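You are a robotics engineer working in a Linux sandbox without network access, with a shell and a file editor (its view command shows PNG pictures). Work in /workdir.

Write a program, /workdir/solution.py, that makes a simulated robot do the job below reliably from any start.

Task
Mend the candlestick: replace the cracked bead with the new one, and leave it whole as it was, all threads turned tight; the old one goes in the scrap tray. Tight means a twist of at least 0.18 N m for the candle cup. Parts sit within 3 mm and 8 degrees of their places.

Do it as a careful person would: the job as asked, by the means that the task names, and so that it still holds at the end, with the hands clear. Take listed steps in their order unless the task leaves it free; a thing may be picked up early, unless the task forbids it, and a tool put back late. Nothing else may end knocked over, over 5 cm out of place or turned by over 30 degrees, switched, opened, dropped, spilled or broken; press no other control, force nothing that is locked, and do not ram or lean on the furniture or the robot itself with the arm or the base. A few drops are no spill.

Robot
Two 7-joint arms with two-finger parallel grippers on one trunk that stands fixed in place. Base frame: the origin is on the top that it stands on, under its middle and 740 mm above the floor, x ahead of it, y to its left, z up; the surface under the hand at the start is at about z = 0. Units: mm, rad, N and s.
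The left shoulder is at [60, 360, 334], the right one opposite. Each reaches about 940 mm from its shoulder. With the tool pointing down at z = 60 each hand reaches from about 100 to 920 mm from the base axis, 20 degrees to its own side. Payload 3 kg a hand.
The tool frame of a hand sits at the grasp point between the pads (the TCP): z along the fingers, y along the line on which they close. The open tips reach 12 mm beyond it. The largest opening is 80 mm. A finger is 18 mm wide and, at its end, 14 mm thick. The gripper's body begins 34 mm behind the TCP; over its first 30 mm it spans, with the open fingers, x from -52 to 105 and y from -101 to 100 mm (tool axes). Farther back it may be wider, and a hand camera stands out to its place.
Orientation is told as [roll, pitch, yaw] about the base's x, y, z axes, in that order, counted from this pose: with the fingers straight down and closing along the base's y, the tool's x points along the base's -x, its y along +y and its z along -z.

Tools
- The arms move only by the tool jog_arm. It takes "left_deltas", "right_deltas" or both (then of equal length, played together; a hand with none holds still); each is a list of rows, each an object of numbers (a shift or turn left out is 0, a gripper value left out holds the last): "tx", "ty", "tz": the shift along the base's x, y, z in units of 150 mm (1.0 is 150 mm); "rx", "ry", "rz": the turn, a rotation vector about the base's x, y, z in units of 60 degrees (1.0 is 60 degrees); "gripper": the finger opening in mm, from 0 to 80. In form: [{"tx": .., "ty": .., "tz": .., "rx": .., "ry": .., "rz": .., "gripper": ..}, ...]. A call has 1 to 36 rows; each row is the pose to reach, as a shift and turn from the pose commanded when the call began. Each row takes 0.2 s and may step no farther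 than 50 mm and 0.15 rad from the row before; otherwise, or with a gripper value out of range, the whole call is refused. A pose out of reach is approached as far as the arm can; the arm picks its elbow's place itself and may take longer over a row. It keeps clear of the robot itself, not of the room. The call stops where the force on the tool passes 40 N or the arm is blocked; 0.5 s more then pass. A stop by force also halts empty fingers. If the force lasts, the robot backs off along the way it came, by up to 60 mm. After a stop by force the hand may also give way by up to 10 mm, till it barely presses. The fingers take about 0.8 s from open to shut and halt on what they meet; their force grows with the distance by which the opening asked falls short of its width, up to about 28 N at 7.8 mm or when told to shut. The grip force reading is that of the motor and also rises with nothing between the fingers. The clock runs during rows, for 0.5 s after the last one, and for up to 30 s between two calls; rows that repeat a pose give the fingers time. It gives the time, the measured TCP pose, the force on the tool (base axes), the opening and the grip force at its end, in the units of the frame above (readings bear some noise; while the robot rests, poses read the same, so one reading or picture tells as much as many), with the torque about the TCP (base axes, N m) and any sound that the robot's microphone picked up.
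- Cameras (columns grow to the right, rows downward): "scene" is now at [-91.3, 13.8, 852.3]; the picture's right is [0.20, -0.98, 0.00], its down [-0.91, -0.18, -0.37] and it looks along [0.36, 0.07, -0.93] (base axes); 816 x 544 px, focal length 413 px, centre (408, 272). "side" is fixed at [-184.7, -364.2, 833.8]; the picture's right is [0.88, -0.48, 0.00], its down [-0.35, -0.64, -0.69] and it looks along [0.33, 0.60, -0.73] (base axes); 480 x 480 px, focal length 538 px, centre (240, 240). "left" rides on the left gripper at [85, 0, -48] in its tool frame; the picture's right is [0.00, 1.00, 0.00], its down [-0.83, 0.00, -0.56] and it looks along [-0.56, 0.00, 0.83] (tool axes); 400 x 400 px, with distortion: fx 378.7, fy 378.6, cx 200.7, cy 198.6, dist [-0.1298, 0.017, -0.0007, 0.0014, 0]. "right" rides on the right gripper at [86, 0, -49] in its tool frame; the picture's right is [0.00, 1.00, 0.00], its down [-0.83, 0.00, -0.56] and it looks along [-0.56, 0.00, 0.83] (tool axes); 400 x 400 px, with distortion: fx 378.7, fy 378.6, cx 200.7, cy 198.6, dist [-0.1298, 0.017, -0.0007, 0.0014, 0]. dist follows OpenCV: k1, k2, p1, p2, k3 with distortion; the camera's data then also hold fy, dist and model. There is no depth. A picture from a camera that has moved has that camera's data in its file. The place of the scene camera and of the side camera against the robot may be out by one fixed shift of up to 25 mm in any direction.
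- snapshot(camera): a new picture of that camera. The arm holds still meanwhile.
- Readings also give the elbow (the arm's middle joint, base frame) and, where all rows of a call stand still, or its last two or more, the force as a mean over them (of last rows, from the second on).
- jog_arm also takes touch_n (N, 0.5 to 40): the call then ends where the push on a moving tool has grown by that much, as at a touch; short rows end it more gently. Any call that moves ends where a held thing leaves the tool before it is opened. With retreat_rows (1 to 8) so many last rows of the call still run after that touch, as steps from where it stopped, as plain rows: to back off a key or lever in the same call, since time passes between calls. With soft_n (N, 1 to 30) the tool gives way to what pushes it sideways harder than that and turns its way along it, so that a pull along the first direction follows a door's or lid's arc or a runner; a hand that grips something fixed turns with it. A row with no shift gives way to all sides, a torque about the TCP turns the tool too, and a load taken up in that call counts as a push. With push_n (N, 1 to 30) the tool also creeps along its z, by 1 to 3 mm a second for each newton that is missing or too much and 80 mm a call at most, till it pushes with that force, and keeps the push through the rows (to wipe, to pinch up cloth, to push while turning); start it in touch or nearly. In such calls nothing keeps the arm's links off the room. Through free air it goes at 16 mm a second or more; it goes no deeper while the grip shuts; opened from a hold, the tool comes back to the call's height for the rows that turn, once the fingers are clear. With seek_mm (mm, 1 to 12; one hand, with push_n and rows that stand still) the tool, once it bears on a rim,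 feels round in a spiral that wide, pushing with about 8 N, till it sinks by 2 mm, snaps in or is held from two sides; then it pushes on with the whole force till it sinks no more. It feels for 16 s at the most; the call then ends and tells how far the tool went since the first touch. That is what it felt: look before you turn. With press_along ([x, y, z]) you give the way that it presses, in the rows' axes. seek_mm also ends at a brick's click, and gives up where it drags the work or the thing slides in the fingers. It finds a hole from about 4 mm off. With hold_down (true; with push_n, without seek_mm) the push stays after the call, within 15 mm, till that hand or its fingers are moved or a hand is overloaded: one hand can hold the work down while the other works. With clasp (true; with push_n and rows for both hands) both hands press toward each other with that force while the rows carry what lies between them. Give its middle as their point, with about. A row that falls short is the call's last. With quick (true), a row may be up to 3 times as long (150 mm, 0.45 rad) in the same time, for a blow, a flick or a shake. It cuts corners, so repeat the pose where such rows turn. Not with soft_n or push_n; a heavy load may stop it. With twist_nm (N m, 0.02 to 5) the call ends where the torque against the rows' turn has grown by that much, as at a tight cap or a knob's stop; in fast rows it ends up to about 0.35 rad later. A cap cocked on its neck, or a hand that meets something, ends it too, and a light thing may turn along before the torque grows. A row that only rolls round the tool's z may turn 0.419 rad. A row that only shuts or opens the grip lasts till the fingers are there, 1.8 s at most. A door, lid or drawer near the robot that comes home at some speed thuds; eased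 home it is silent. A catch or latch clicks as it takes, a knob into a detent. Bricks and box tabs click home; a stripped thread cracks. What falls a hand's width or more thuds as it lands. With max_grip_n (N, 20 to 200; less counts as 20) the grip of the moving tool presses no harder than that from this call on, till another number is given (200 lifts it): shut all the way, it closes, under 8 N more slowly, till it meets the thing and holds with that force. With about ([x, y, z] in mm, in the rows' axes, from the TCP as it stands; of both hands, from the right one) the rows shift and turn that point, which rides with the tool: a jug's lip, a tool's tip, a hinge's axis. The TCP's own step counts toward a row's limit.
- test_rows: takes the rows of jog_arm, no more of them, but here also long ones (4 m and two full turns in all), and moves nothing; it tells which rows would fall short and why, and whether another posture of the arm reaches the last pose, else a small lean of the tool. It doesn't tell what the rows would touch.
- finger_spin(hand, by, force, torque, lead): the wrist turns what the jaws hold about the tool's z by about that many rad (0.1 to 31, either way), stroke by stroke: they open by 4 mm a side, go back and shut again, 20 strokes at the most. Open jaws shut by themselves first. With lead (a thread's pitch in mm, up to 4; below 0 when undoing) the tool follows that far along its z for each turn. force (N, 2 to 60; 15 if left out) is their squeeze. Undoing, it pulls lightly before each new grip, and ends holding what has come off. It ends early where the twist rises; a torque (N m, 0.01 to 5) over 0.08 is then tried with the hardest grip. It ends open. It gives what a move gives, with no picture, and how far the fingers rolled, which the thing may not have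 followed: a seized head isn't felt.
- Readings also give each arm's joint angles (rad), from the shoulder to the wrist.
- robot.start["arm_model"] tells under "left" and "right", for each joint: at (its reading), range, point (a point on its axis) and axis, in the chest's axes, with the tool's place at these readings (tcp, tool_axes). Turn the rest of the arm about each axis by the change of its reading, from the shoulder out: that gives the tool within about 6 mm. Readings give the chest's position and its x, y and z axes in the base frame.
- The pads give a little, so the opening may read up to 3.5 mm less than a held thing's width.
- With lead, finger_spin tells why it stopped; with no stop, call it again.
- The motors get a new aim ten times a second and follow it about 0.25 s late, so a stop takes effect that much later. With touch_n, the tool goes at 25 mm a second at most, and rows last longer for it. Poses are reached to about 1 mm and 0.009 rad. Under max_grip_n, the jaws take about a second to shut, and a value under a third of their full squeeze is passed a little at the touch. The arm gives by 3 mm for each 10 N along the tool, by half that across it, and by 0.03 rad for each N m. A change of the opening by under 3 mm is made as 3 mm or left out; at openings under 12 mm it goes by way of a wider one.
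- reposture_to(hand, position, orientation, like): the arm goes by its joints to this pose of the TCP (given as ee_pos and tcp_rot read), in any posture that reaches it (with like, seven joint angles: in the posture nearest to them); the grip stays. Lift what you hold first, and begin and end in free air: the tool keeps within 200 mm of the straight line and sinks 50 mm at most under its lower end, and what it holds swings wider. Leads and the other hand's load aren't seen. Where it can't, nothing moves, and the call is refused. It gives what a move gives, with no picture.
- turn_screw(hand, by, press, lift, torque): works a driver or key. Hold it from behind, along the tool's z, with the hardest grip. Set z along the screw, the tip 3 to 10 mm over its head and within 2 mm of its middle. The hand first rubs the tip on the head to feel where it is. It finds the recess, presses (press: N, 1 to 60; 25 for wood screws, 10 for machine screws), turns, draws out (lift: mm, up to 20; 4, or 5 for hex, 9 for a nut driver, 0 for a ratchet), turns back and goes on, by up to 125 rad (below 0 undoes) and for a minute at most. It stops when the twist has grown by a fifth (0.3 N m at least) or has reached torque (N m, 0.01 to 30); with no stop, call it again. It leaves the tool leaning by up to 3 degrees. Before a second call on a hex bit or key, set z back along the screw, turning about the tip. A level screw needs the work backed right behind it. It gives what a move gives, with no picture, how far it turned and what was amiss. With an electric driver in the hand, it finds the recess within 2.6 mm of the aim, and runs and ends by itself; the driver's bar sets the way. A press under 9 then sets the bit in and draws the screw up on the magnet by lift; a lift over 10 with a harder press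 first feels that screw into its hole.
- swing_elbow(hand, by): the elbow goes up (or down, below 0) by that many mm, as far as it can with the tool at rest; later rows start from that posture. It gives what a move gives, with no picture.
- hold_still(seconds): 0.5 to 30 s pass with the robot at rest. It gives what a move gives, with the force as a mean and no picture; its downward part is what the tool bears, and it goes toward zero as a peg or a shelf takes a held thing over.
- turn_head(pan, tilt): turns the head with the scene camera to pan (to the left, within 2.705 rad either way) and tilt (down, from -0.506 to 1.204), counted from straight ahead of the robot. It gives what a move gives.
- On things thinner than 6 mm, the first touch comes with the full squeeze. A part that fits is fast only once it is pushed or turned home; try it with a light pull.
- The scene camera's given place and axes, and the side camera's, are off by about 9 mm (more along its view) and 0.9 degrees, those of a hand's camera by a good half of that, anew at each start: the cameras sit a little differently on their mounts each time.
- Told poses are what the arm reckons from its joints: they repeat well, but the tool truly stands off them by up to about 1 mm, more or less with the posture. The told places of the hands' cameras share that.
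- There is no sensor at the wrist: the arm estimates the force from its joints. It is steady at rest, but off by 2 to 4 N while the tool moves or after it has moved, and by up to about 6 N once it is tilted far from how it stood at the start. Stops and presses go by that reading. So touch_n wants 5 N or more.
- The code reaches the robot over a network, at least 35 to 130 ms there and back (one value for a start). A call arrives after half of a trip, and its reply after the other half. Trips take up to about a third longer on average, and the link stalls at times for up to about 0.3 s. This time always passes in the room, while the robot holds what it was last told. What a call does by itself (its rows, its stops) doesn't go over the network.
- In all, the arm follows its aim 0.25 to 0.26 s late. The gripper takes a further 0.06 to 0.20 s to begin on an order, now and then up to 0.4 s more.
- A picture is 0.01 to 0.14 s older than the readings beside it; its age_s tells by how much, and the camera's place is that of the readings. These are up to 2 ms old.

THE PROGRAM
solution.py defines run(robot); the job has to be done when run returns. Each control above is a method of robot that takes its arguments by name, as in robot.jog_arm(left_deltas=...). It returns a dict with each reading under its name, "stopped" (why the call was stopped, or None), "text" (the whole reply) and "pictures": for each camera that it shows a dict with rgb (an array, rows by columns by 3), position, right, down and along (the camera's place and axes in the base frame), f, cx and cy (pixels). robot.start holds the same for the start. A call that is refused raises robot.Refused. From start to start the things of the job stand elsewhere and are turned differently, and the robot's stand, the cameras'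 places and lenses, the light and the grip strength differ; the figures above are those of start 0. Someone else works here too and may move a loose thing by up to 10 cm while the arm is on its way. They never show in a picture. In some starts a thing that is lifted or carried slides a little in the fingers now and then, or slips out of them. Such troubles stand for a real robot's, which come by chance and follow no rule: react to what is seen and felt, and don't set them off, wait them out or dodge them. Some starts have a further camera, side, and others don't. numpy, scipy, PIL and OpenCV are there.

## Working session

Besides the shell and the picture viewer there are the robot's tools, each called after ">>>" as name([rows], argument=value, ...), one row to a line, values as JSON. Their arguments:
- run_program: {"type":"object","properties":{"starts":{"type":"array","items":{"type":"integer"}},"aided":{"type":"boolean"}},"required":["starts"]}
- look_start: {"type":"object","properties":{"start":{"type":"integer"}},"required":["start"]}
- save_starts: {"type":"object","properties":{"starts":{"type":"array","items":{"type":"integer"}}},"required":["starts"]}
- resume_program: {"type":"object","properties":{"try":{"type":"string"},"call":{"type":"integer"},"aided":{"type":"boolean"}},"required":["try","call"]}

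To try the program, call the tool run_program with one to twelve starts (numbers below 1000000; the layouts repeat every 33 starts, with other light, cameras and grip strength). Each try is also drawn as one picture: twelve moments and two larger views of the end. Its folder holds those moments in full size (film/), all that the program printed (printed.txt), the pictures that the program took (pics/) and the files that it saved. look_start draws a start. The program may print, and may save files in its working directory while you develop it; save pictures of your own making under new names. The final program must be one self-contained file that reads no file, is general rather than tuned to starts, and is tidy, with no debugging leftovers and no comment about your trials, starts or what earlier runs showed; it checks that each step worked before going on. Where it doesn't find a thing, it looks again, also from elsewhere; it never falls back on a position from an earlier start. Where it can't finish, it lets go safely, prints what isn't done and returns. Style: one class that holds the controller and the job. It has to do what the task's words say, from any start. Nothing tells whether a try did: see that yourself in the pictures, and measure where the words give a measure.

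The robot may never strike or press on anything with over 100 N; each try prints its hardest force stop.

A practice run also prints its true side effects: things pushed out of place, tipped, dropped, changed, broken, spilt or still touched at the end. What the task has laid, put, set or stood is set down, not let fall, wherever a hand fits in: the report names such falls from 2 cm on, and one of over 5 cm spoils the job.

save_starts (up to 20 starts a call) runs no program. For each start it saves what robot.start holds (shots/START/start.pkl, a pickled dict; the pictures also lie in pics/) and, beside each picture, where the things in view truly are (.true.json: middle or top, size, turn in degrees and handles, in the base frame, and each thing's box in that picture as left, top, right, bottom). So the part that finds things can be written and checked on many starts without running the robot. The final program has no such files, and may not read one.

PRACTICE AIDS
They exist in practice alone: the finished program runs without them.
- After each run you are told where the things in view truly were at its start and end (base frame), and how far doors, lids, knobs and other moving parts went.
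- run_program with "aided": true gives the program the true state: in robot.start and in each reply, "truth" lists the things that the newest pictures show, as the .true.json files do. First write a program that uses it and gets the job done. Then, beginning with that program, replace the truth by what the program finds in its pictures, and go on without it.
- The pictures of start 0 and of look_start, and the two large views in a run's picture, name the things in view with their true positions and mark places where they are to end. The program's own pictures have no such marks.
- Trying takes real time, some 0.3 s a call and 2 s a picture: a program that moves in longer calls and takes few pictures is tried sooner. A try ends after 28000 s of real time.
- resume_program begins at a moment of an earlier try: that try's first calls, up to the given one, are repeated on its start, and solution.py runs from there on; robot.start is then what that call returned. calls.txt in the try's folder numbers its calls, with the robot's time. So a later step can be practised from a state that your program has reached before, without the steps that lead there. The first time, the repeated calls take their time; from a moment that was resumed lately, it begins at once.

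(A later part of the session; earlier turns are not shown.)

```bash
cd /workdir; cat src/c_see.py src/d_look.py
```

```text
    # ------------------------------------------------------------------ pictures

    @staticmethod
    def frame(axis):
        """The shortest turn that takes the vertical to axis."""
        pivot = np.cross(UP, axis) + [1e-9, 0, 0]
        angle = math.atan2(np.linalg.norm(pivot), axis[2])
        return Rotation.from_rotvec(pivot / np.linalg.norm(pivot) * angle).as_matrix()

    @staticmethod
    def ring(radius, height, count=16):
        angles = np.arange(count) * 2 * np.pi / count
        return np.stack([radius * np.cos(angles), radius * np.sin(angles), np.full(count, height)], 1)

    @staticmethod
    def grid(centre, radius, step):
        """A column of level points around centre."""
        ticks = np.arange(-radius, radius + step / 2, step)
        return centre + np.stack(np.meshgrid(ticks, ticks, [0]), -1).reshape(-1, 1, 3)

    def view(self, camera=None):
        """Take a picture and prepare it for the search of colours and edges."""
        camera = camera or self.hand
        view = dict(self.robot.snapshot(camera=camera)["pictures"][camera], camera=camera, likeness={})
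        view["axes"] = np.array([view["right"], view["down"], view["along"]], float).T
        view["rgb"] = np.asarray(view["rgb"], np.float32)
        soft = cv2.GaussianBlur(view["rgb"], (0, 0), 1.0) + 6
        view["light"] = soft.mean(2)
        chroma = np.log(soft[..., [0, 2]] / soft[..., 1:2])
        table = self.sample(chroma, self.project(view, self.grid(MIDDLE, 170, 8)))[:, 0]
        table = table[np.linalg.norm(table - TABLE_COLOUR, axis=1) < 0.12]
        if camera not in self.cast and len(table) > 150:
            self.cast[camera] = np.median(table, 0) - TABLE_COLOUR
        view["chroma"] = (chroma - self.cast.get(camera, 0)).astype(np.float32)
        view["blinds"] = []
        if camera in HANDS:
            (place, turn), gap = self.pose(), self.reading("opening") / 2
            finger = np.array([(x, gap + y, z) for x in (-11, 11) for y, z in ((0, 13), (16, 13), (0, -34), (30, -34))])
            view["blinds"] = [place + (finger * [1, side, 1]) @ turn.T for side in (-1, 1)]
        return view

    def likeness(self, view, name):
        """How much each pixel looks like the colour of a thing, from 0 to 1."""
        if name == "dark":
            return np.log(view["light"]) / -0.45
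        if name == "ground":
            return np.maximum(self.likeness(view, "table"), self.likeness(view, "tray"))
        if name not in view["likeness"]:
            a, b, spread = (np.array(value, np.float32) for value in COLOURS[name])
            along = ((view["chroma"] - a) @ (b - a) / ((b - a) @ (b - a))).clip(0, 1)
            off = view["chroma"] - a - along[..., None] * (b - a)
            view["likeness"][name] = np.exp(-(off ** 2).sum(2) / (2 * spread ** 2))
        return view["likeness"][name]

    def eye(self, view):
        """A camera's place and axes, with what has been learnt about its mount."""
        mount = self.mount[view["camera"]]
        return view["position"] + view["axes"] @ mount[:3], view["axes"] @ Rotation.from_rotvec(mount[3:]).as_matrix()

    def project(self, view, points):
        place, axes = self.eye(view)
        local = (points - place) @ axes
        x, y = (np.clip(local[..., k] / local[..., 2].clip(10, None), -1.3, 1.3) for k in (0, 1))
        k1, k2, p1, p2, k3 = view.get("dist", (0, 0, 0, 0, 0))
        r = x * x + y * y
        gain = 1 + r * (k1 + r * (k2 + r * k3))
        x, y = x * gain + 2 * p1 * x * y + p2 * (r + 2 * x * x), y * gain + p1 * (r + 2 * y * y) + 2 * p2 * x * y
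        return np.stack([view["f"] * x + view["cx"], view.get("fy", view["f"]) * y + view["cy"]], -1)

    @staticmethod
    def sample(image, pixels):
        """An image's values at a table of pixels; zero outside."""
        return cv2.remap(image, pixels.astype(np.float32), None, cv2.INTER_LINEAR)

    def stack_bodies(self, place, stack):
        """The candlestick with these parts on it, as (name, middle, axes) for each body."""
        bodies = [("foot", place, np.eye(3))] + [(name, place + PARTS[name]["seat"] * UP, np.eye(3)) for name in stack]
        return bodies + ([] if "cup" in stack else [("rod " + stack[-1], place, np.eye(3))])

    @staticmethod
    def pieces(name):
        if not name.startswith("rod"):
            return SHAPES[name]
        under = PARTS[name.split()[1]]
        return [[(3, under["seat"] + under["height"] / 2), (3, ROD_TOP - 0.8), (2.2, ROD_TOP)]]

    def outlines(self, view, bodies, others=()):
        """The visible outlines of bodies, which others may hide, and a mask of all that they cover.

        Each outline is (index of the body, points in its frame, normals in the picture, colour inside).
        """
        eye = self.eye(view)[0]
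        solids = [(np.linalg.norm(middle + axes[:, 2] * np.mean(piece, 0)[1] - eye), index, piece)
                  for index, (name, middle, axes) in enumerate([*bodies, *others]) for piece in self.pieces(name)]
        solids += [(0, None, blind) for blind in view["blinds"]]
        covered = np.zeros(view["light"].shape, np.uint8)
        found = []

        def add(index, loop, colour):
            pixels = self.project(view, middle + loop @ axes.T)
            length = np.r_[0, np.linalg.norm(np.roll(pixels, -1, 0) - pixels, axis=1).cumsum()]
            steps = np.linspace(0, length[-1], int(np.clip(length[-1] / 5, 16, 90)), endpoint=False)
            points, before, after = (np.stack([np.interp(steps + d, length[:-1], c, period=length[-1]) for c in loop.T], 1)
                                     for d in (0, -1.5, 1.5))
            at, before, after = (self.project(view, middle + p @ axes.T) for p in (points, before, after))
            normals = (after - before)[:, ::-1] * [1, -1]
            normals *= np.sign(((at - at.mean(0)) * normals).sum()) / (np.linalg.norm(normals, axis=1)[:, None] + 1e-9)
            seen = ((at > 2) & (at < np.array(covered.shape[::-1]) - 3)).all(1)
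            seen &= self.sample(covered, at[None])[0] == 0
            if seen.any():
                found.append((index, points[seen], normals[seen], colour))

        for _, index, piece in sorted(solids, key=first):
            if index is None:
                hull = cv2.convexHull(self.project(view, piece).astype(np.float32))[:, 0]
            else:
                name, middle, axes = [*bodies, *others][index]
                surface = np.concatenate([self.ring(radius, height, 64) for radius, height in piece])
                pixels = self.project(view, middle + surface @ axes.T).astype(np.float32)
                corners = cv2.convexHull(pixels, returnPoints=False)[:, 0]
                hull = pixels[corners]
                last = piece == self.pieces(name)[-1]
                if index < len(bodies) and np.ptp(hull, axis=0).min() > 1:
                    add(index, surface[corners], name if name in COLOURS else "dark" if name == "foot" else None)
                    for radius, height, inside, steep in RINGS.get(name.split()[0], ()) * last:
                        sight = (eye - middle) @ axes - height * UP
                        if sight[2] * np.sign(height) > steep * np.linalg.norm(sight):
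                            add(index, self.ring(radius, height, 64), inside)
            cv2.fillConvexPoly(covered, hull.round().astype(np.int32), 255)
            cv2.polylines(covered, [hull.round().astype(np.int32)], True, 255, 3)
        return found, covered

    def edges(self, view, pixels, normals, colour, reach):
        """The best edge within reach of each pixel along its normal: how far out, and whether it is clear."""
        steps = np.arange(-reach - 4, reach + 4.01, 0.5)
        rays = pixels[:, None] + steps[:, None] * normals[:, None]
        aside = normals[:, None, ::-1] * [1, -1]
        profile = np.mean([self.sample(view["rgb"], rays + aside * d) for d in (-1.2, 0, 1.2)], 0)
        profile = 255 * (profile / 255) ** 2
        slope = profile[:, 7:-5] - profile[:, 5:-7] + 0.6 * (profile[:, 8:-4] - profile[:, 4:-8])
        strength = np.linalg.norm(slope, axis=2)
        merit = strength / (2 * profile[:, 6:-6].mean(2) + 25) * np.exp(-0.3 * (steps[6:-6] / reach) ** 2)
        if colour in ("dark", "bright"):
            merit *= (slope.sum(2) > 0) == (colour == "dark")
        elif colour:
            like = self.sample(self.likeness(view, colour), rays)
            merit *= (0.35 + like[:, :-12]) * (1.2 - like[:, 12:])
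        inside = ((rays > 1) & (rays < np.array(view["light"].shape[::-1]) - 2)).all(2)
        merit *= inside[:, 4:-8] & inside[:, 8:-4]
        peaks = (strength[:, 1:-1] >= strength[:, :-2]) & (strength[:, 1:-1] > strength[:, 2:])
        rows, best = np.arange(len(pixels)), (merit[:, 1:-1] * peaks).argmax(1) + 1
        a, b, c = (strength[rows, best + d] for d in (-1, 0, 1))
        offset = steps[best + 6] + 0.25 * (c - a) / np.maximum(2 * b - a - c, 1e-6)
        return offset, peaks[rows, best - 1] & (merit[rows, best] > 0.05)

    def fit(self, views, build, spread, reaches=(7, 4, 2.5), others=()):
        """Fit the bodies that build(values) gives to the edges in views.

        spread tells how far each value may lie from zero. Gives the values, for each body the share
        of its outline that was found in its place, and a merit by which to compare fits.
        """
        values = np.zeros(len(spread))
        for reach in reaches:
            bodies, marks = build(values), []
            for view in views:
                for index, points, normals, colour in self.outlines(view, bodies, others)[0]:
                    pixels = self.project(view, bodies[index][1] + points @ bodies[index][2].T)
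                    offset, clear = self.edges(view, pixels, normals, colour, reach)
                    marks.append((view, index, points, normals, (pixels * normals).sum(1) + offset, clear))

            def misses(values):
                bodies = build(values)
                return [(self.project(view, bodies[index][1] + points @ bodies[index][2].T) * normals).sum(1) - edge
                        for view, index, points, normals, edge, _ in marks]

            def errors(values):
                off = np.concatenate([[]] + [miss[mark[-1]] for miss, mark in zip(misses(values), marks)])
                scale = reach / 4
                return np.r_[np.sign(off) * scale * np.sqrt(np.log1p((off / scale) ** 2)), values / spread]

            values = least_squares(errors, values, x_scale=spread, max_nfev=15).x
        sought, found = np.zeros((2, len(build(values))))
        for miss, mark in zip(misses(values), marks):
            sought[mark[1]] += len(miss)
            found[mark[1]] += (mark[-1] & (abs(miss) < 1.4)).sum()
        return values, found / sought.clip(8), (found - 0.4 * sought).sum()

    def bodies(self, but=None):
        """The candlestick, the loose parts and the held one as they are known, except but."""
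        found = [(name, centre, self.frame(axis)) for name, (centre, axis) in self.loose.items() if name != but]
        if self.stick is not None and but != "stick":
            found += self.stack_bodies(self.stick, self.stack)
        if self.held and but != self.held[0]:
            (name, centre, axis), (place, turn) = self.held, self.pose()
            found.append((name, place + turn @ centre, self.frame(turn @ axis)))
        return found

    def probes(self, name):
        """Sets of a colour, points about a thing's place that show it, and points that don't."""
        ring = self.ring
        if name == "stick":
            top = PARTS[self.stack[-1]]
            return [("dark", ring(45, 17), ring(60, 0)), ("table", ring(62, 0), ring(10, 51)),
                    (self.stack[-1], ring(0.75 * top["radius"], top["seat"] + 0.3 * top["height"]), ring(40, top["seat"]))]
        if name == "tray":
            edge = ring(2, 0, 24) + [0, 0, 1]
            edge[:, :2] /= abs(edge[:, :2]).max(1, keepdims=True)
            inner, outer = (edge * [TRAY[0] + d, TRAY[1] + d, 18] for d in (-6, 8))
            return [("tray", inner, outer), ("table", outer, inner)]
        if name == "leaflet":
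            length, depth, height = LEAFLET
            edge = [(u, 0) for u in np.linspace(-1, 1, 12)] + [(u, v) for u in (-1, 1) for v in (0.1, 0.2, 0.3, 0.4)]
            inner = np.array([(u * (length - 9), depth * (v - 0.96), height * (v + 0.04)) for u, v in edge])
            outer = np.array([(u * (length + 12), depth * (v - 1) - (0 if v else 12), height * v) for u, v in edge])
            return [("paper", inner, outer), ("table", outer, inner)]
        radius = PARTS[name]["radius"]
        inner, outer = np.r_[ring(0.72 * radius, 0, 12), ring(0.45 * radius, 0, 6)], ring(34, 0)
        return [(name, inner, outer), ("ground", outer, inner)]

    def locate(self, view, name, centre, radius):
        """Search a picture for a thing within radius of centre: its rough place, yaw and score."""
        free = (self.outlines(view, [], self.bodies(name))[1] == 0).astype(np.float32)
        if name in PARTS and self.leaflet is not None:
            tent = np.array([(u, v, 1 - abs(v)) for u in np.linspace(-1, 1, 15) for v in np.linspace(-1, 1, 15)]) * LEAFLET
            pixels = self.project(view, tent @ self.spin(2, self.leaflet[2]).T + [*self.leaflet[:2], 0])
            cv2.fillConvexPoly(free, cv2.convexHull(pixels.round().astype(np.int32)), 0)
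        probes = [(np.dstack([self.likeness(view, colour) * free, free]), *sides) for colour, *sides in self.probes(name)]
        yaws = {"tray": np.arange(12) * np.pi / 12, "leaflet": np.arange(-8, 9) * 0.08 - np.pi / 2}.get(name, np.zeros(1))
        step = {"tray": 9, "leaflet": 12}.get(name, max(3, radius / 80))
        for fine in (False, True):
            places, scores = self.grid(centre, radius, step), []
            for yaw in yaws:
                score = np.ones(len(places))
                for thing, blank in self.blanks:
                    score *= (thing != name) | (np.linalg.norm(places[:, 0, :2] - blank[:2], axis=1) > 25)
                for image, *sides in probes:
                    inner, outer = (self.sample(image, self.project(view, places + side @ self.spin(2, yaw).T)).mean(1)
                                    for side in sides)
                    contrast = inner[:, 0] / (inner[:, 1] + 1e-6) - outer[:, 0] / (outer[:, 1] + 1e-6)
                    score = score * contrast.clip(0, 1.2) * (2.5 * np.minimum(inner[:, 1], outer[:, 1]) - 0.5).clip(0, 1)
                scores.append(score ** (1 / len(probes)))
            scores = np.array(scores)
            row, best = np.unravel_index(scores.argmax(), scores.shape)
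            if fine:
                weight = (scores - 0.95 * scores.max()).clip(0) + 1e-12
                return weight.sum(0) @ places[:, 0] / weight.sum(), weight.sum(1) @ yaws / weight.sum(), scores.max()
            centre, radius, step = places[best, 0], 2 * step, step / 4
            yaws = yaws[row] + (np.arange(-4, 5) * (yaws[1] - yaws[0]) / 4 if len(yaws) > 1 else np.zeros(1))

    # ------------------------------------------------------------------ finding things

    def watch(self, target, distance, lean, extra=0.0):
        """Take a picture of target with the hand's camera, from the side that is easiest."""
        turns = self.aim(YAWS, lean)
        places = target - turns @ (LENS + distance * SIGHT)
        ways = self.ways(places[:, None], turns[:, None], extra=extra)
        row = self.enter(way for way in ways if self.free_room(way[2], self.obstacles()) > 15)
        return self.view(), YAWS[row]

    def notice(self, view, name, centre=MIDDLE, radius=420):
        """Note where a picture shows a thing; tells whether it does."""
        height = PARTS[name]["height"] / 2 if name in PARTS else 0
        place, yaw, score = self.locate(view, name, np.array([*centre[:2], height]), radius)
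        if score < 0.5:
            return False
        if name in PARTS:
            self.loose[name] = place, UP
        else:
            setattr(self, name, place if name == "stick" else (*place[:2], yaw))
        return True

    def survey(self):
        """Get both arms out of the way and look over the table from the head."""
        for self.hand in HANDS:
            self.stand_by()
        self.now = self.robot.turn_head(pan=0.0, tilt=1.2)
        self.overview = self.view("scene")
        self.notice(self.overview, "leaflet", np.array([450.0, 50, 0]), 300)
        self.lost = [name for name in ("stick", "tray", "new") if not self.notice(self.overview, name)]
        if self.stick is not None:
            self.take_over(min(HANDS, key=self.handicap))

    def handicap(self, hand):
        """What it costs an arm to work at the candlestick."""
        self.hand = hand
        turns = self.aim(YAWS, PARTS["cracked"]["lean"])
        paths = self.paths(np.tile(self.stick + PARTS["cracked"]["seat"] * UP, (len(YAWS), 1)), turns, 100)
        ways = self.strokes(np.pi)[0], self.ways(paths, turns[:, None], "cracked", 60)
        return sum(way[0][0] if way else 50 for way in ways) + self.stick[1] * SHOULDER[hand][1] / 40000

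    def take_over(self, hand):
        """Go on with this hand, the other standing by."""
        self.hand = HANDS[1 - HANDS.index(hand)]
        self.stand_by()
        self.hand = hand

    def lookouts(self):
        """Pictures in which to search, from more and more places."""
        yield self.view()
        self.stand_by()
        yield self.view("scene")
        for x, y in ((90, 0), (250, -180), (250, 180), (60, 190), (60, -190), (330, 0), (300, 400), (300, -400)):
            try:
                yield self.watch(np.array([x, y, 0.0]), 380, 0.7)[0]
            except LookupError:
                continue

    def search(self, name):
        """Find a thing that isn't where it was thought to be."""
        if name in PARTS and self.on_rod(name):
            self.stack.append(name)
        elif not any(self.notice(view, name) for view in self.lookouts()):
            self.blanks = []
            raise RuntimeError(f"can't find {NAMES[name]}")
        self.lost.remove(name)

    def miss(self, name, place):
        """Give a thing up for lost, as it isn't at place."""
        self.loose.pop(name, None)
        self.lost.insert(0, name)
        self.blanks.append((name, place))
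        raise RuntimeError(f"{NAMES[name]} isn't where it was")

    def on_rod(self, name):
        """Whether a part has dropped onto the rod."""
        if self.stick is None or PARTS[name]["seat"] != PARTS[FOUND[len(self.stack)]]["seat"]:
            return False
        view = self.watch(self.stick + 110 * UP, 220, 0.0)[0]
        return self.fit_stick([view], self.stack + [name], (14, 7, 4, 2.5))[1][len(self.stack) + 1] > 0.55

    def fit_stick(self, views, stack, reaches, lift=1e-3, mount=False):
        """Fit the candlestick, its parts with their play on the rod, and if asked the camera's mount."""
        def build(values):
            if mount:
                self.mount[self.hand] = values[-6:]
            bodies = self.stack_bodies(self.stick + values[:3], stack)
            for k, name in enumerate(stack):
                play = [*values[4 + 2 * k:6 + 2 * k], values[3] * (name == "cup")]
                bodies[k + 1] = name, bodies[k + 1][1] + play, np.eye(3)
            return bodies

        spread = [10, 10, lift, 3] + [0.4, 0.4] * len(stack) + [5, 5, 5, 0.01, 0.01, 0.01] * mount
        values, support, _ = self.fit(views, build, np.array(spread), reaches, self.bodies("stick"))
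        return build(values), support

    def sight_stick(self, view):
        """Measure the candlestick; gives the middle of its top part."""
        for again in (False, True):
            if again and not self.notice(view, "stick", self.stick, 130):
                break
            bodies, support = self.fit_stick([view], self.stack, (14, 7, 4, 2.5))
            if support[len(self.stack)] > 0.45 and np.sort(support)[-2] > 0.45:
                self.stick = bodies[0][1] * [1, 1, 0]
                return bodies[len(self.stack)][1]
        return self.miss("stick", self.stick)

    def calibrate(self):
        """Learn how the hand's camera sits from several views of the candlestick, and right the survey."""
        surveyed, views, yaws = self.stick, [], []
        for height, distance, lean in ((120, 235, 0.0), (135, 200, 0.0), (150, 180, 0.6), (160, 150, 0.0)):
            alike = sum(np.maximum(np.cos(YAWS - yaw) + 0.4, 0) for yaw in yaws) if lean == 0 else 0
            view, yaw = self.watch(self.stick + height * UP, distance, lean, 3 * alike)
            if not views and not self.notice(view, "stick", self.stick, 130):
                self.miss("stick", self.stick)
            views.append(view)
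            yaws += [yaw] * (lean == 0)
        bodies, support = self.fit_stick(views, self.stack, (24, 14, 8, 4, 2.5), mount=True)
        self.check(np.median(support) > 0.6, "the views of the candlestick don't agree")
        self.stick = bodies[0][1] * [1, 1, 0]
        shift = self.stick - surveyed
        if not self.calibrated and np.linalg.norm(shift) < 55:
            self.mount["scene"][:3] = shift @ self.overview["axes"]
            self.notice(self.overview, "leaflet", np.array([450.0, 50, 0]), 300)
            for name in {"tray", "new"} - set(self.lost):
                self.notice(self.overview, name)
        self.calibrated.add(self.hand)

    def resting(self, name, place, axis):
        """The middle of a part that lies at place with its axis so, on the table or in the tray."""
        level = max(radius * math.hypot(*axis[:2]) - height * axis[2] for piece in SHAPES[name] for radius, height in piece)
        return np.array([*place[:2], level + TRAY[3] * self.in_tray(place)])

    def in_tray(self, place, margin=0):
        if self.tray is None:
            return False
        local = (place[:2] - self.tray[:2]) @ self.spin(2, self.tray[2])[:2, :2]
        return bool((abs(local) < np.array(TRAY[:2]) - margin).all())

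    def sight_loose(self, view, name):
        """Measure where a loose part lies and how; gives its middle and its axis."""
        if not self.notice(view, name, self.loose[name][0], 130):
            self.miss(name, self.loose[name][0])
        place, others = self.loose[name][0], self.bodies(name)
        blob = self.likeness(view, name) * (self.outlines(view, [], others)[1] == 0) > 0.5
        for _ in range(3):
            places = self.grid(place, 27, 1.5)
            place = np.average(places[:, 0], 0, self.sample(blob.astype(np.float32), self.project(view, places))[:, 0] + 1e-3)

        def attempt(shift, start, tilt):
            def build(values):
                axis = self.frame(start) @ Rotation.from_rotvec([*values[2:], 0]).apply(UP)
                return [(name, self.resting(name, place + shift + [*values[:2], 0], axis), self.frame(axis))]

            values, support, merit = self.fit([view], build, np.array([8, 8, tilt, tilt]), (16, 9, 5, 2.5), others)
            _, centre, axes = build(values)[0]
            return merit, support[0], centre, axes[:, 2]

        best = max((attempt(shift, UP, 1e-4) for shift in (0 * UP, *self.ring(5, 0, 5))), key=first)
        if best[1] < 0.8:
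            starts = [self.spin(2, yaw) @ self.spin(1, tilt) @ UP for yaw in YAWS[::2] for tilt in (0.5, 0.95, 1.5)]
            tilted = max((attempt(0, start, 0.3) for start in starts), key=first)
            best = tilted if tilted[0] > best[0] + 5 and tilted[3][2] < 0.98 else best
        if best[1] < 0.45:
            self.miss(name, place)
        self.loose[name] = best[2:]
        return best[2:]

    def sight_held(self, view):
        """Measure how the held part sits between the fingers; tells whether it could be made out."""
        (name, centre, axis), (place, turn) = self.held, self.pose()

        def attempt(sag, tilt):
            def posed(values):
                return centre + values[:3] - sag * UP @ turn, Rotation.from_rotvec([*values[3:], 0]).apply(axis)

            def build(values):
                middle, along = posed(values)
                return [(name, place + turn @ middle, self.frame(turn @ along))]

            values, support, merit = self.fit([view], build, np.array([2, 1, 2, tilt / 10, tilt]), (12, 6, 3, 2.5))
            return merit, support[0], *posed(values)

        best = attempt(0, 1e-4)
        for tilt, margin in ((1e-4, 3), (0.15, 8)):
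            other = max((attempt(sag, tilt) for sag in (-3, 0, 3, 6, 10)), key=first)
            if other[0] > best[0] + margin and (tilt < 0.1 or other[3] @ axis < math.cos(0.07)):
                best = other
        if best[1] > 0.5:
            self.held = name, *best[2:]
        return best[1] > 0.5
```

```bash
cd /workdir; cat src/e_job.py; cat dev/log.py dev/ed.py dev/sh.sh dev/rec.py
```

```text
    # ------------------------------------------------------------------ handling the parts

    @staticmethod
    def paths(places, turns, rise=0):
        """For each pose, the tool's path in along its own axis and then straight up by rise."""
        back = turns[:, :, 2] * BACK_OFF
        ups = [places + height * UP for height in np.linspace(0, rise, 4)[1:] if rise]
        return np.stack([places - back, places - back / 2, places, *ups], 1)

    @staticmethod
    def finger_drop(turns):
        """How far the fingers' lowest corner lies under the TCP."""
        return 9 * abs(turns[..., 2, 0]) + 20 * abs(turns[..., 2, 1]) - 12 * turns[..., 2, 2]

    def grasp(self, name, centre, turns):
        """Where the TCP goes to take a part, high enough for the fingers to clear the table."""
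        places = centre - turns @ PARTS[name]["hold"]
        floor = centre[2] - self.resting(name, centre, self.loose.get(name, (None, UP))[1])[2] + TRAY[3] * self.in_tray(centre)
        places[..., 2] = np.maximum(places[..., 2], floor + self.finger_drop(turns) + 2.5)
        return places

    def holding(self):
        return -5 < self.reading("opening") - PARTS[self.held[0]]["width"] < 1.5

    def seize(self, name, centre, axis, turn):
        """Go in from the look-out pose and shut the fingers on a part."""
        place = self.grasp(name, centre, turn)
        self.grip(PARTS[name]["width"] + 20)
        self.settle(place - BACK_OFF * turn[:, 2], turn, 2)
        if not self.slide(place, turn, 6, touch_n=10) and self.settle(place, turn):
            self.grip(0)
            here, axes = self.pose()
            self.held = name, (centre - here) @ axes * [1, 0, 1], axis @ axes
            if self.holding():
                return
        self.let_go(name)
        raise RuntimeError(f"the fingers missed {NAMES[name]}")

    def let_go(self, name):
        """Open the fingers and draw them back along their own line."""
        self.grip(PARTS[name]["width"] + 14)
        self.held = None
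        place, turn = self.pose()
        self.slide(place - BACK_OFF * turn[:, 2], step=15)

    def take_bead(self, name):
        """Lift the top bead off the rod."""
        part = PARTS[name]
        planned, turns = self.stick + part["seat"] * UP, self.aim(YAWS, part["lean"])
        rise = ROD_TOP + 12 + part["height"] / 2 - part["seat"]
        paths = self.paths(self.grasp(name, planned, turns), turns, rise)
        turn = turns[self.enter(self.ways(paths, turns[:, None], name, part["width"] + 20))]
        centre = self.sight_stick(self.view())
        if np.linalg.norm(centre - planned) > 6:
            return
        self.seize(name, centre, UP, turn)
        self.stack.pop()
        self.check(not self.slide(self.pose()[0] + rise * UP, turn, 7), f"{NAMES[name]} didn't come off cleanly")

    def pick(self, name):
        """Take up a loose part, as nearly as can be in the way that the rod needs."""
        part, (planned, axis) = PARTS[name], self.loose[name]
        heading = math.atan2(axis[1], axis[0])
        turns = self.aim(YAWS[:, None] + heading, np.array([-0.4, -0.2, 0, 0.35, 0.7, 0.85, 1.0])).reshape(-1, 3, 3)
        along = axis @ turns
        agreement = along @ (UP @ self.aim(0, part["lean"]))
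        askew = np.arccos((agreement if name == "cup" else abs(agreement)).clip(-1, 1))
        turns, askew = turns[abs(along[:, 1]) < 0.15], askew[abs(along[:, 1]) < 0.15]
        paths = self.paths(self.grasp(name, planned, turns), turns)
        turn = turns[self.enter(self.ways(paths, turns[:, None], name, part["width"] + 20, 12 * askew))]
        centre, seen = self.sight_loose(self.view(), name)
        if np.linalg.norm(centre - planned) > 6 or abs(seen @ axis) < 0.97:
            return
        if name != "cup" and seen @ turn @ (UP @ self.aim(0, part["lean"])) < 0:
            seen = -seen
        self.seize(name, centre, seen, turn)
        del self.loose[name]
        self.check(not self.slide(self.pose()[0] - BACK_OFF * turn[:, 2], step=12), f"{NAMES[name]} didn't come up cleanly")

    def uprights(self, yaws, tilts=(0.0,)):
        """Tool axes that hold the part upright or tilted so, and the tilt of each."""
        axis = self.held[2]
        level = self.aim(0, math.atan2(axis[0], -axis[2]))
        level = self.frame(level @ axis).T @ level
        turns = self.spin(2, np.asarray(yaws)[:, None]) @ self.spin(1, np.array(tilts)) @ level
        return turns.reshape(-1, 3, 3), np.tile(tilts, len(yaws))

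    def landing(self, spot, turn):
        """Where the TCP stands when the held part rests at spot."""
        name, centre, axis = self.held
        place = self.resting(name, spot, turn @ axis) - turn @ centre
        place[2] = max(place[2], TRAY[3] * self.in_tray(spot) + self.finger_drop(turn) + 0.5)
        return place

    def carry(self, spots, costs):
        """Bring the held part over the best of some spots; gives that spot and the tool's axes."""
        for tilts in ((0.0,), (-0.25, 0.25, -0.5, 0.5), (-0.75, 0.75, -1.0, 1.0, -1.4, 1.4)):
            turns, tilts = self.uprights(YAWS[::2] if len(spots) > 3 else YAWS, tilts)
            places = np.array([self.landing(spot, turn) for spot in spots for turn in turns])
            extra, turns = np.add.outer(costs, 8 * abs(tilts)).ravel(), np.tile(turns, (len(spots), 1, 1))
            ways = self.ways(self.paths(places, turns), turns[:, None], None, PARTS[self.held[0]]["width"] + 14, extra)
            if ways:
                break
        row = self.enter(ways)
        return spots[row * len(spots) // len(turns)], turns[row]

    def set_down(self, spot, turn):
        """Lower the held part till it rests at spot, let go of it and see how it lies."""
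        name = self.held[0]
        place = self.landing(spot, turn)
        if not self.slide(place - 9 * turn[:, 2] + 2 * UP, turn, 12, touch_n=14):
            self.slide(np.array([*place[:2], place[2] + 3]), turn, 5, touch_n=10)
            self.slide(place - 0.7 * UP, turn, 1.5, touch_n=6)
        self.check(self.holding(), f"{NAMES[name]} has left the fingers")
        if self.pose()[0][2] > place[2] + 12:
            self.slide(place - BACK_OFF * turn[:, 2], turn)
            raise RuntimeError(f"something is in the way of {NAMES[name]}")
        self.let_go(name)
        self.loose[name] = self.resting(name, spot, UP), UP
        self.sight_loose(self.view(), name)

    def bare(self, view, spots, radius):
        """Whether a picture shows nothing but the table's top around each spot."""
        patch = np.concatenate([self.ring(radius * share, 0) for share in (0.3, 0.65, 1)])
        return (self.sample(self.likeness(view, "table"), self.project(view, spots[:, None] + patch)) > 0.15).mean(1) > 0.93

    def park(self):
        """Stand the held part on a free spot of the table."""
        spots = self.grid(MIDDLE + [40, 0, 0], 330, 30)[:, 0]
        spots = spots[self.bare(self.overview, spots, 50)]
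        room = self.gaps(np.c_[spots + 20 * UP, np.zeros(len(spots))], self.obstacles())
        for centre in self.shunned:
            room = np.minimum(room, np.linalg.norm(spots - centre, axis=1))
        if "new" in self.loose:
            room = np.minimum(room, np.linalg.norm(spots - self.loose["new"][0], axis=1) - 50)
        free = (room > 45) & np.array([not self.in_tray(spot) for spot in spots])
        costs = np.linalg.norm(spots - self.stick, axis=1) / 70 + 150 / room.clip(1, 90)
        best = [i for i in np.argsort(costs) if free[i]][:30:3]
        self.check(best, "no spot of the table is free")
        spot, turn = self.carry(spots[best], costs[best])
        view = self.view()
        self.shunned.append(spot)
        if self.bare(view, spot[None], 26)[0]:
            self.sight_held(view)
            self.set_down(spot, turn)
            self.shunned.pop()
        else:
            for name in ["tray", *self.loose]:
                self.notice(view, name, spot, 100)

    def scrap(self):
        """Lay the cracked bead in the tray."""
        planned = np.array([*self.tray[:2], 0])
        shifts = np.array([[0.0, 0, 0], [22, 0, 0], [-22, 0, 0]]) @ self.spin(2, self.tray[2]).T
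        spot, turn = self.carry(planned + shifts, np.array([0, 1.5, 1.5]))
        view = self.view()
        if not self.notice(view, "tray", planned, 130):
            self.miss("tray", planned)
        if np.linalg.norm(self.tray[:2] - planned[:2]) > 5:
            return
        self.sight_held(view)
        self.set_down(spot + [*self.tray[:2], 0] - planned, turn)

    def fit_for_rod(self):
        """Whether the held part sits so between the fingers that it can go on the rod."""
        name, _, axis = self.held
        return axis @ (UP @ self.aim(0, PARTS[name]["lean"])) > math.cos(0.06 if name == "cup" else 0.2)

    def over_rod(self, turn, gap):
        """Where the TCP stands when the held part's lower opening is gap over the rod's tip."""
        name, centre, axis = self.held
        return self.stick + (ROD_TOP + gap) * UP - turn @ (centre - axis * PARTS[name]["height"] / 2)

    def thread(self):
        """Bring the held part over the rod and lower it to its seat."""
        name, part, planned = self.held[0], PARTS[self.held[0]], self.stick
        depth = ROD_TOP + part["height"] / 2 - part["seat"] - THREAD * (name == "cup")
        turns = self.uprights(YAWS)[0]
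        hover = self.over_rod(turns, 10)
        aside = hover - 32 * turns[:, :, 0] * [1, 1, 0] / np.linalg.norm(turns[:, :2, 0], axis=1)[:, None]
        paths = np.concatenate([aside[:, None], self.paths(self.over_rod(turns, -depth), turns, depth + 10)[:, ::-1]], 1)
        self.enter(self.ways(paths, turns[:, None], self.stack[-1], part["width"] + 14))
        view = self.view()
        made_out = self.sight_held(view)
        self.sight_stick(view)
        if not (made_out and self.fit_for_rod()) or self.misses % 4 == 3:
            self.misses += 1
            return self.park()
        if np.linalg.norm(self.stick - planned) > 6:
            return None
        turn = self.pose()[1]
        turn = self.frame(turn @ self.held[2]).T @ turn
        nudge = 0.9 * self.spin(2, 2.4 * self.misses)[:, 0] * (self.misses > 0)
        tip = self.over_rod(turn, 0) + nudge
        self.check(not self.slide(tip + 10 * UP, turn) and self.settle(tip + 3 * UP, turn, 0.25), "can't get over the rod")
        self.slide(tip - min(depth + 1.5, 9) * UP, turn, 1.5, touch_n=6)
        if tip[2] - self.pose()[0][2] < 3:
            self.misses += 1
            self.slide(tip + 10 * UP, turn, 6)
            raise RuntimeError(f"{NAMES[name]} didn't find the rod")
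        for _ in range(3):
            if self.pose()[0][2] > tip[2] - depth + 1.5:
                self.slide(tip - depth * UP, turn, 5, touch_n=10)
        self.check(self.holding(), f"{NAMES[name]} has left the fingers")
        self.misses = 0
        self.stack.append(name)
        self.let_go(name)
        self.sight_stick(self.view())
        return None

    # ------------------------------------------------------------------ the cup's thread

    def strokes(self, angle):
        """The ways to turn the cup by angle, or by as much of it as the arm can, and that much."""
        place = self.stick + (PARTS["cup"]["seat"] + PARTS["cup"]["hold"][2]) * UP
        for span in angle * np.array([1, 2 / 3, 1 / 3]):
            angles = np.r_[0, 0, np.linspace(0, span, math.ceil(abs(span) / 0.4) + 1)]
            heights = np.r_[BACK_OFF, BACK_OFF / 2, angles[2:] * 0]
            paths = np.tile(place + heights[:, None] * UP, (len(YAWS), 1, 1))
            ways = self.ways(paths, self.aim(YAWS[:, None] + angles, 0.0), "cup", 50, 3 * abs(angle - span))
            if ways:
                break
        return ways, span

    def stroke(self, angle, step):
        """Take the cup and turn it by angle, or as far as the arm can, pressing the foot to the table.

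        Gives the cup's height before the stroke, or None where the candlestick had been moved.
        """
        planned, (ways, span) = self.stick, self.strokes(angle)
        turn = self.aim(YAWS[self.enter(ways)], 0.0)
        centre = self.sight_stick(self.view())
        if np.linalg.norm(self.stick - planned) > 6:
            return None
        self.seize("cup", centre, UP, turn)
        self.held = None
        if self.roll(span, step, 4, push_n=float(np.clip(0.42 * self.reading("grip_force"), 10, 14))):
            self.let_go("cup")
            raise RuntimeError("the stroke on the cup was stopped")
        self.wound -= span
        return centre[2]

    def unscrew(self):
        """Turn the cup back by a stroke, and lift it off once its thread should have run out."""
        height = self.stroke(np.pi, 0.3) if self.seat else self.stroke(0.9, 0.08)
        if height is None:
            return
        self.seat = self.seat or height
        if self.wound > -1:
            self.let_go("cup")
        elif not self.comes_off():
            self.let_go("cup")
            self.wound = np.pi
            raise RuntimeError("the cup is still on its thread")

    def comes_off(self):
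        """Lift the cup a little and see whether the candlestick stays behind; if so, lift it clear."""
        start, turn = self.pose()
        for _ in range(2):
            self.slide(start + 12 * UP, turn, 3)
        self.held = "cup", np.array(PARTS["cup"]["hold"], float), UP @ turn
        view, standing = self.view(), self.stick
        merits = []
        for self.stick in (standing + 10 * UP, standing):
            merits.append(self.fit_stick([view], self.stack[:-1], (7, 4, 2.5))[1][:-1].sum())
        if merits[0] > merits[1]:
            self.slide(start, turn, 2, touch_n=10)
            return False
        self.stack.pop()
        self.wound = 0.0
        self.slide(start + 30 * UP, turn, 8)
        return True

    def tighten(self):
        """Screw the cup on by a stroke, short and slow near its seat, and measure the twist."""
        left = THREAD * 2 * np.pi - self.wound
        height = self.stroke(-min(left, np.pi), 0.3) if left > 0.5 else self.stroke(-0.45, 0.06)
        if height is None:
            return
        loaded = self.reading("moment")[2]
        self.grip(PARTS["cup"]["width"] + 14)
        twist = loaded - self.reading("moment")[2]
        self.let_go("cup")
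        if left <= 0.5 and height > self.seat + 1.5 and twist < TIGHT:
            self.wound -= np.pi
        elif left <= 0.5 and twist > TIGHT:
            self.twists.append(twist)
        if len(self.twists) >= 3:
            self.twists.pop(0)
            self.check(self.sight_stick(self.view())[2] < self.seat + 1.5, "the cup isn't down on its seat")
            self.tight = True

    # ------------------------------------------------------------------ the job

    def next_step(self):
        """Do what the state of the work calls for."""
        if self.held and not self.holding():
            self.lost.insert(0, self.held[0])
            self.held = None
        if "cracked" in self.loose:
            self.scrapped = self.in_tray(self.loose["cracked"][0], 15)
        due = MENDED[len(self.stack)] if self.scrapped and len(self.stack) < len(MENDED) else None
        if self.overview is None:
            self.survey()
        elif self.swap and self.held:
            self.park()
        elif self.swap:
            self.swap = False
            self.take_over(HANDS[1 - HANDS.index(self.hand)])
        elif "stick" in self.lost:
            self.search("stick")
        elif self.hand not in self.calibrated:
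            self.calibrate()
        elif self.lost:
            self.search(self.lost[0])
        elif self.held and self.held[0] == "cracked":
            self.scrap()
        elif self.held and self.held[0] == due and self.fit_for_rod():
            self.thread()
        elif self.held:
            self.park()
        elif "cracked" in self.stack and self.stack[-1] == "cup":
            self.unscrew()
        elif "cracked" in self.stack:
            self.take_bead(self.stack[-1])
        elif not self.scrapped:
            self.pick("cracked")
        elif due:
            self.pick(due)
        else:
            self.tighten()

    def attempt(self, step):
        """Run a step; tells whether it went without trouble."""
        try:
            step()
        except (RuntimeError, LookupError, self.robot.Refused) as trouble:
            print(f"Trouble: {trouble}.")
            self.swap = self.swap or isinstance(trouble, LookupError)
            return False
        return True

    def lay_aside(self):
        """Lower the held part straight down till it touches something, and let go of it."""
        place, turn = self.pose()
        self.slide(self.landing(place * [1, 1, 0], turn) * UP + place * [1, 1, 0], turn, touch_n=8)
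        self.let_go(self.held[0])

    def run(self):
        troubles = 0
        for _ in range(MOST_STEPS):
            if self.tight or troubles >= MOST_TROUBLES:
                break
            troubles += not self.attempt(self.next_step)
        for step in (self.park, self.park, self.lay_aside):
            if self.held and self.holding():
                self.attempt(step)
        self.held = None
        self.attempt(self.stand_by)
        undone = [f"{NAMES[name]} isn't on the rod" for name in MENDED if name not in self.stack]
        undone += ["the cracked bead isn't in the tray"] * (not self.scrapped) + ["the cup isn't tight"] * (not self.tight)
        print(f"Not done: {'; '.join(undone)}." if undone else "The candlestick is mended.")


def run(robot):
    Mender(robot).run()


import pickle, time, traceback
VERBOSE = False
TRUE = {"new": "bead", "cracked": "cracked bead", "flat": "flat bead", "small": "small bead", "cup": "candle cup", "large": "large bead", "stick": "candlestick foot", "tray": "scrap tray"}
class Spy:
    def __init__(s, robot):
        s.r = robot; s.start = robot.start; s.Refused = robot.Refused; s.truth = {}; s.n = 0; s.pics = 0; s.recs = []; s.ms = []; s.m = None; s.clock = 0; s.note(robot.start)
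    def note(s, rep):
        s.clock = rep.get("clock", s.clock)
        for t in rep.get("truth", ()): s.truth[t["name"]] = t
        s.fresh = {t["name"] for t in rep.get("truth", ())}
    def __getattr__(s, name):
        def call(**k):
            s.n += 1
            try: rep = getattr(s.r, name)(**k)
            except s.Refused as e:
                print(f"      [{s.n}] {name} REFUSED {e}"); raise
            s.note(rep); h = s.m.hand; s.ms.append(rep.get(h + '_moment', [0, 0, 0])[2])
            if name == "snapshot":
                s.pics += 1; m = s.m
                p = dict(rep["pictures"][k["camera"]])
                s.recs.append(dict(n=s.n, cam=k["camera"], pic=p, now={a: b for a, b in m.now.items() if a not in ("pictures", "arm_model")}, truth=dict(s.truth), hand=h, held=m.held, stack=list(m.stack), stick=m.stick, loose=dict(m.loose), tray=m.tray, mount={a: b.copy() for a, b in m.mount.items()}, cast=dict(m.cast)))
                print(f"      [{s.n}] picture {s.pics} {k['camera']}")
            elif VERBOSE or rep.get("stopped") or "sound" in rep.get("text", "") or "push_n" in k or "touch_n" in k or name == "hold_still":
                extra = {a: b for a, b in k.items() if not a.endswith("deltas") and a not in ("like", "position", "orientation")}
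                snd = [l for l in rep.get("text", "").split("\n") if "sound" in l]
                print(f"      [{s.n}] {name} {extra} p{rep[h + '_ee_pos']} yaw {rep[h + '_tcp_rot'][2]:.2f} F{rep[h + '_contact_force']} M{rep[h + '_moment']} op {rep[h + '_opening']} {rep[h + '_joint angles'] if VERBOSE or 'push_n' in k or rep.get('stopped') else ''} {str(rep.get('stopped'))[:110]} {snd or ''}" + (" foot " + s.show("stick") + " cup " + s.show("cup") if "push_n" in k else ""))
            return rep
        return call
    def show(s, name):
        t = s.truth.get(TRUE[name])
        return "?" if not t else f"{[int(v) for v in t.get('centre') or t.get('top')]} y{t['yaw']:.0f} t{t.get('tilt')}" + ("" if TRUE[name] in s.fresh else " (old)")
def brief(v):
    if isinstance(v, (tuple, list)): return "(" + ", ".join(brief(x) for x in v) + ")"
    if isinstance(v, np.ndarray): return str(np.round(v, 2).tolist()) if v.size < 12 else "array"
    if isinstance(v, dict): return "view"
    return f"{v:.2f}" if isinstance(v, float) else str(v)
def wrap(name, top):
    f = getattr(Mender, name)
    def g(m, *a, **k):
        s = m.robot
        if top: print(f"[{s.n}] t={s.clock:.0f} cpu={time.process_time():.0f} {name} {brief(a)} {m.hand}")
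        if name == "settle": m.trail = []
        r = f(m, *a, **k)
        if name == "slide" and hasattr(m, "trail"): m.trail.append(np.r_[m.pose()[0] - a[0], 60 * Rotation.from_matrix(m.pose()[1] @ a[1].T).magnitude() if len(a) > 1 else 0])
        if name == "fit": print(f"      fit {np.round(r[0], 2).tolist()} support {np.round(r[1], 2).tolist()}") if len(r[0]) > 5 else None
        elif name == "locate": print(f"      locate {a[1]} {brief(r)} true {s.show(a[1]) if a[1] in TRUE else ''}")
        elif name == "sight_stick": print(f"   stick {brief(m.stick)} top {brief(r)} true {s.show('stick')} {s.show(m.stack[-1])}")
        elif name == "sight_loose": print(f"   loose {a[1]} {brief(r)} true {s.show(a[1])}")
        elif name == "sight_held":
            p, R = m.pose(); print(f"   held {r} {brief(m.held)} world {brief(p + R @ m.held[1])} tilt {math.degrees(math.acos(min(1, (R @ m.held[2])[2]))):.1f} true {s.show(m.held[0])}")
        elif name == "seize": print(f"   seized {brief(m.held)} op {m.reading('opening')} grip {m.reading('grip_force')} true {s.show(a[0])} foot {s.show('stick')}")
        elif name == "enter": print(f"   entered row {r} q {brief(m.joints())} p {brief(m.pose()[0])} t={s.clock:.0f}")
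        elif name == "calibrate": print("   mount", np.round(m.mount[m.hand], 4).tolist(), "stick", brief(m.stick), "true", s.show("stick"), "tray", brief(m.tray), s.show("tray"), "new", brief(m.loose.get("new")), s.show("new"))
        elif name == "settle": print(f"   settle {r} {[np.round(x, 2).tolist() for x in m.trail]}") if len(m.trail) > 2 or not r else None
        elif name == "tighten": print(f"   wound {m.wound:.2f} twists {brief(m.twists)} M {s.ms[-3:]} rel {(s.truth['candle cup']['yaw'] - s.truth['candlestick foot']['yaw']) % 360 if s.truth else ''}")
        elif name == "handicap": print("   handicap", a[0], brief(r))
        elif name == "route" and (r is None or len(r) > 1): print("      route", r and len(r))
        return r
    setattr(Mender, name, g)
for _n in ("survey", "search", "calibrate", "scrap", "thread", "park", "unscrew", "take_bead", "pick", "tighten", "comes_off", "stand_by"): wrap(_n, True)
for _n in ("fit", "locate", "sight_stick", "sight_loose", "sight_held", "seize", "enter", "handicap", "route", "settle", "slide"): wrap(_n, False)
def run(robot):
    import contextlib, collections
    with open("log.txt", "w") as f, contextlib.redirect_stdout(f): run_logged(robot)
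    lines = open("log.txt").read().split("\n")
    for k, n in collections.Counter(l for l in lines if l.startswith(("Trouble", "Not done", "The candle", "Traceback"))).items(): print(n, k[:90])
def run_logged(robot):
    spy = Spy(robot); m = spy.m = Mender(spy)
    try:
        if "prepare" in globals(): prepare(m)
        m.run()
    except Exception: traceback.print_exc(file=__import__("sys").stdout)
    finally:
        print("END t", spy.clock, "calls", spy.n, "pics", spy.pics, {k: spy.show(k) for k in TRUE}); pickle.dump(spy.recs, open("data.pkl", "wb"))
def sub(path, old, new):
    path={'A':'a1_head','S':'a2_shapes','B':'b_plan','C':'c_see','D':'d_look','E':'e_job'}[path]
    path=f'/workdir/src/{path}.py'
    s=open(path).read()
    assert s.count(old)==1, (path, s.count(old), old)
    open(path,'w').write(s.replace(old,new))
def between(path, a, b, new):
    path={'A':'a1_head','S':'a2_shapes','B':'b_plan','C':'c_see','D':'d_look','E':'e_job'}[path]
    path=f'/workdir/src/{path}.py'
    s=open(path).read(); i=s.index(a); j=s.index(b,i) if b else len(s)
    open(path,'w').write(s[:i]+new+s[j:])
#!/bin/bash
sed 's/stopped in row \([0-9]*\) ([a-z]* hand): the torque grew by the amount asked; the commanded pose is now the measured one/TW\1/; s/stopped in row \([0-9]*\) ([a-z]* hand): the force on the tool changed by as much as was asked[^[]*/TOUCH\1/; s/jog_arm //; s/^ *//; s/, /,/g' runs/$1/log.txt | grep -v "^route 2" | cut -c1-${2:-220}
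from vload import *
def restore(run,k):
    recs=pickle.load(open(f'/workdir/runs/{run}/data.pkl','rb')) if isinstance(run,str) else run
    r=recs[k-1]; m=new(0); m.now=r['now']; m.hand=r['hand']; m.held=r['held']; m.stack=list(r['stack']); m.stick=r['stick']; m.loose=dict(r['loose']); m.tray=r['tray']; m.mount={a:b.copy() for a,b in r['mount'].items()}; m.cast=dict(r['cast'])
    m.robot.pic=r['pic']; m.truth=r['truth']; return m,m.view(r['cam'])
if __name__=='__main__':
    recs=pickle.load(open(f'/workdir/runs/{sys.argv[1]}/data.pkl','rb')); ims=[]
    for k in sys.argv[2:]:
        m,v=restore(recs,int(k))
        if m.held: print(k,m.sight_held(v),m.held)
        try: m.sight_stick(v) if np.linalg.norm(m.pose()[0][:2]-m.stick[:2])<60 else None
        except RuntimeError as e: print(e)
        im=draw(m,v,m.bodies(),k=1.6); cv2.putText(im,k,(5,20),0,.7,(0,255,255),2); ims.append(cv2.resize(im,(640,640)))
    sheet(ims,3)
```

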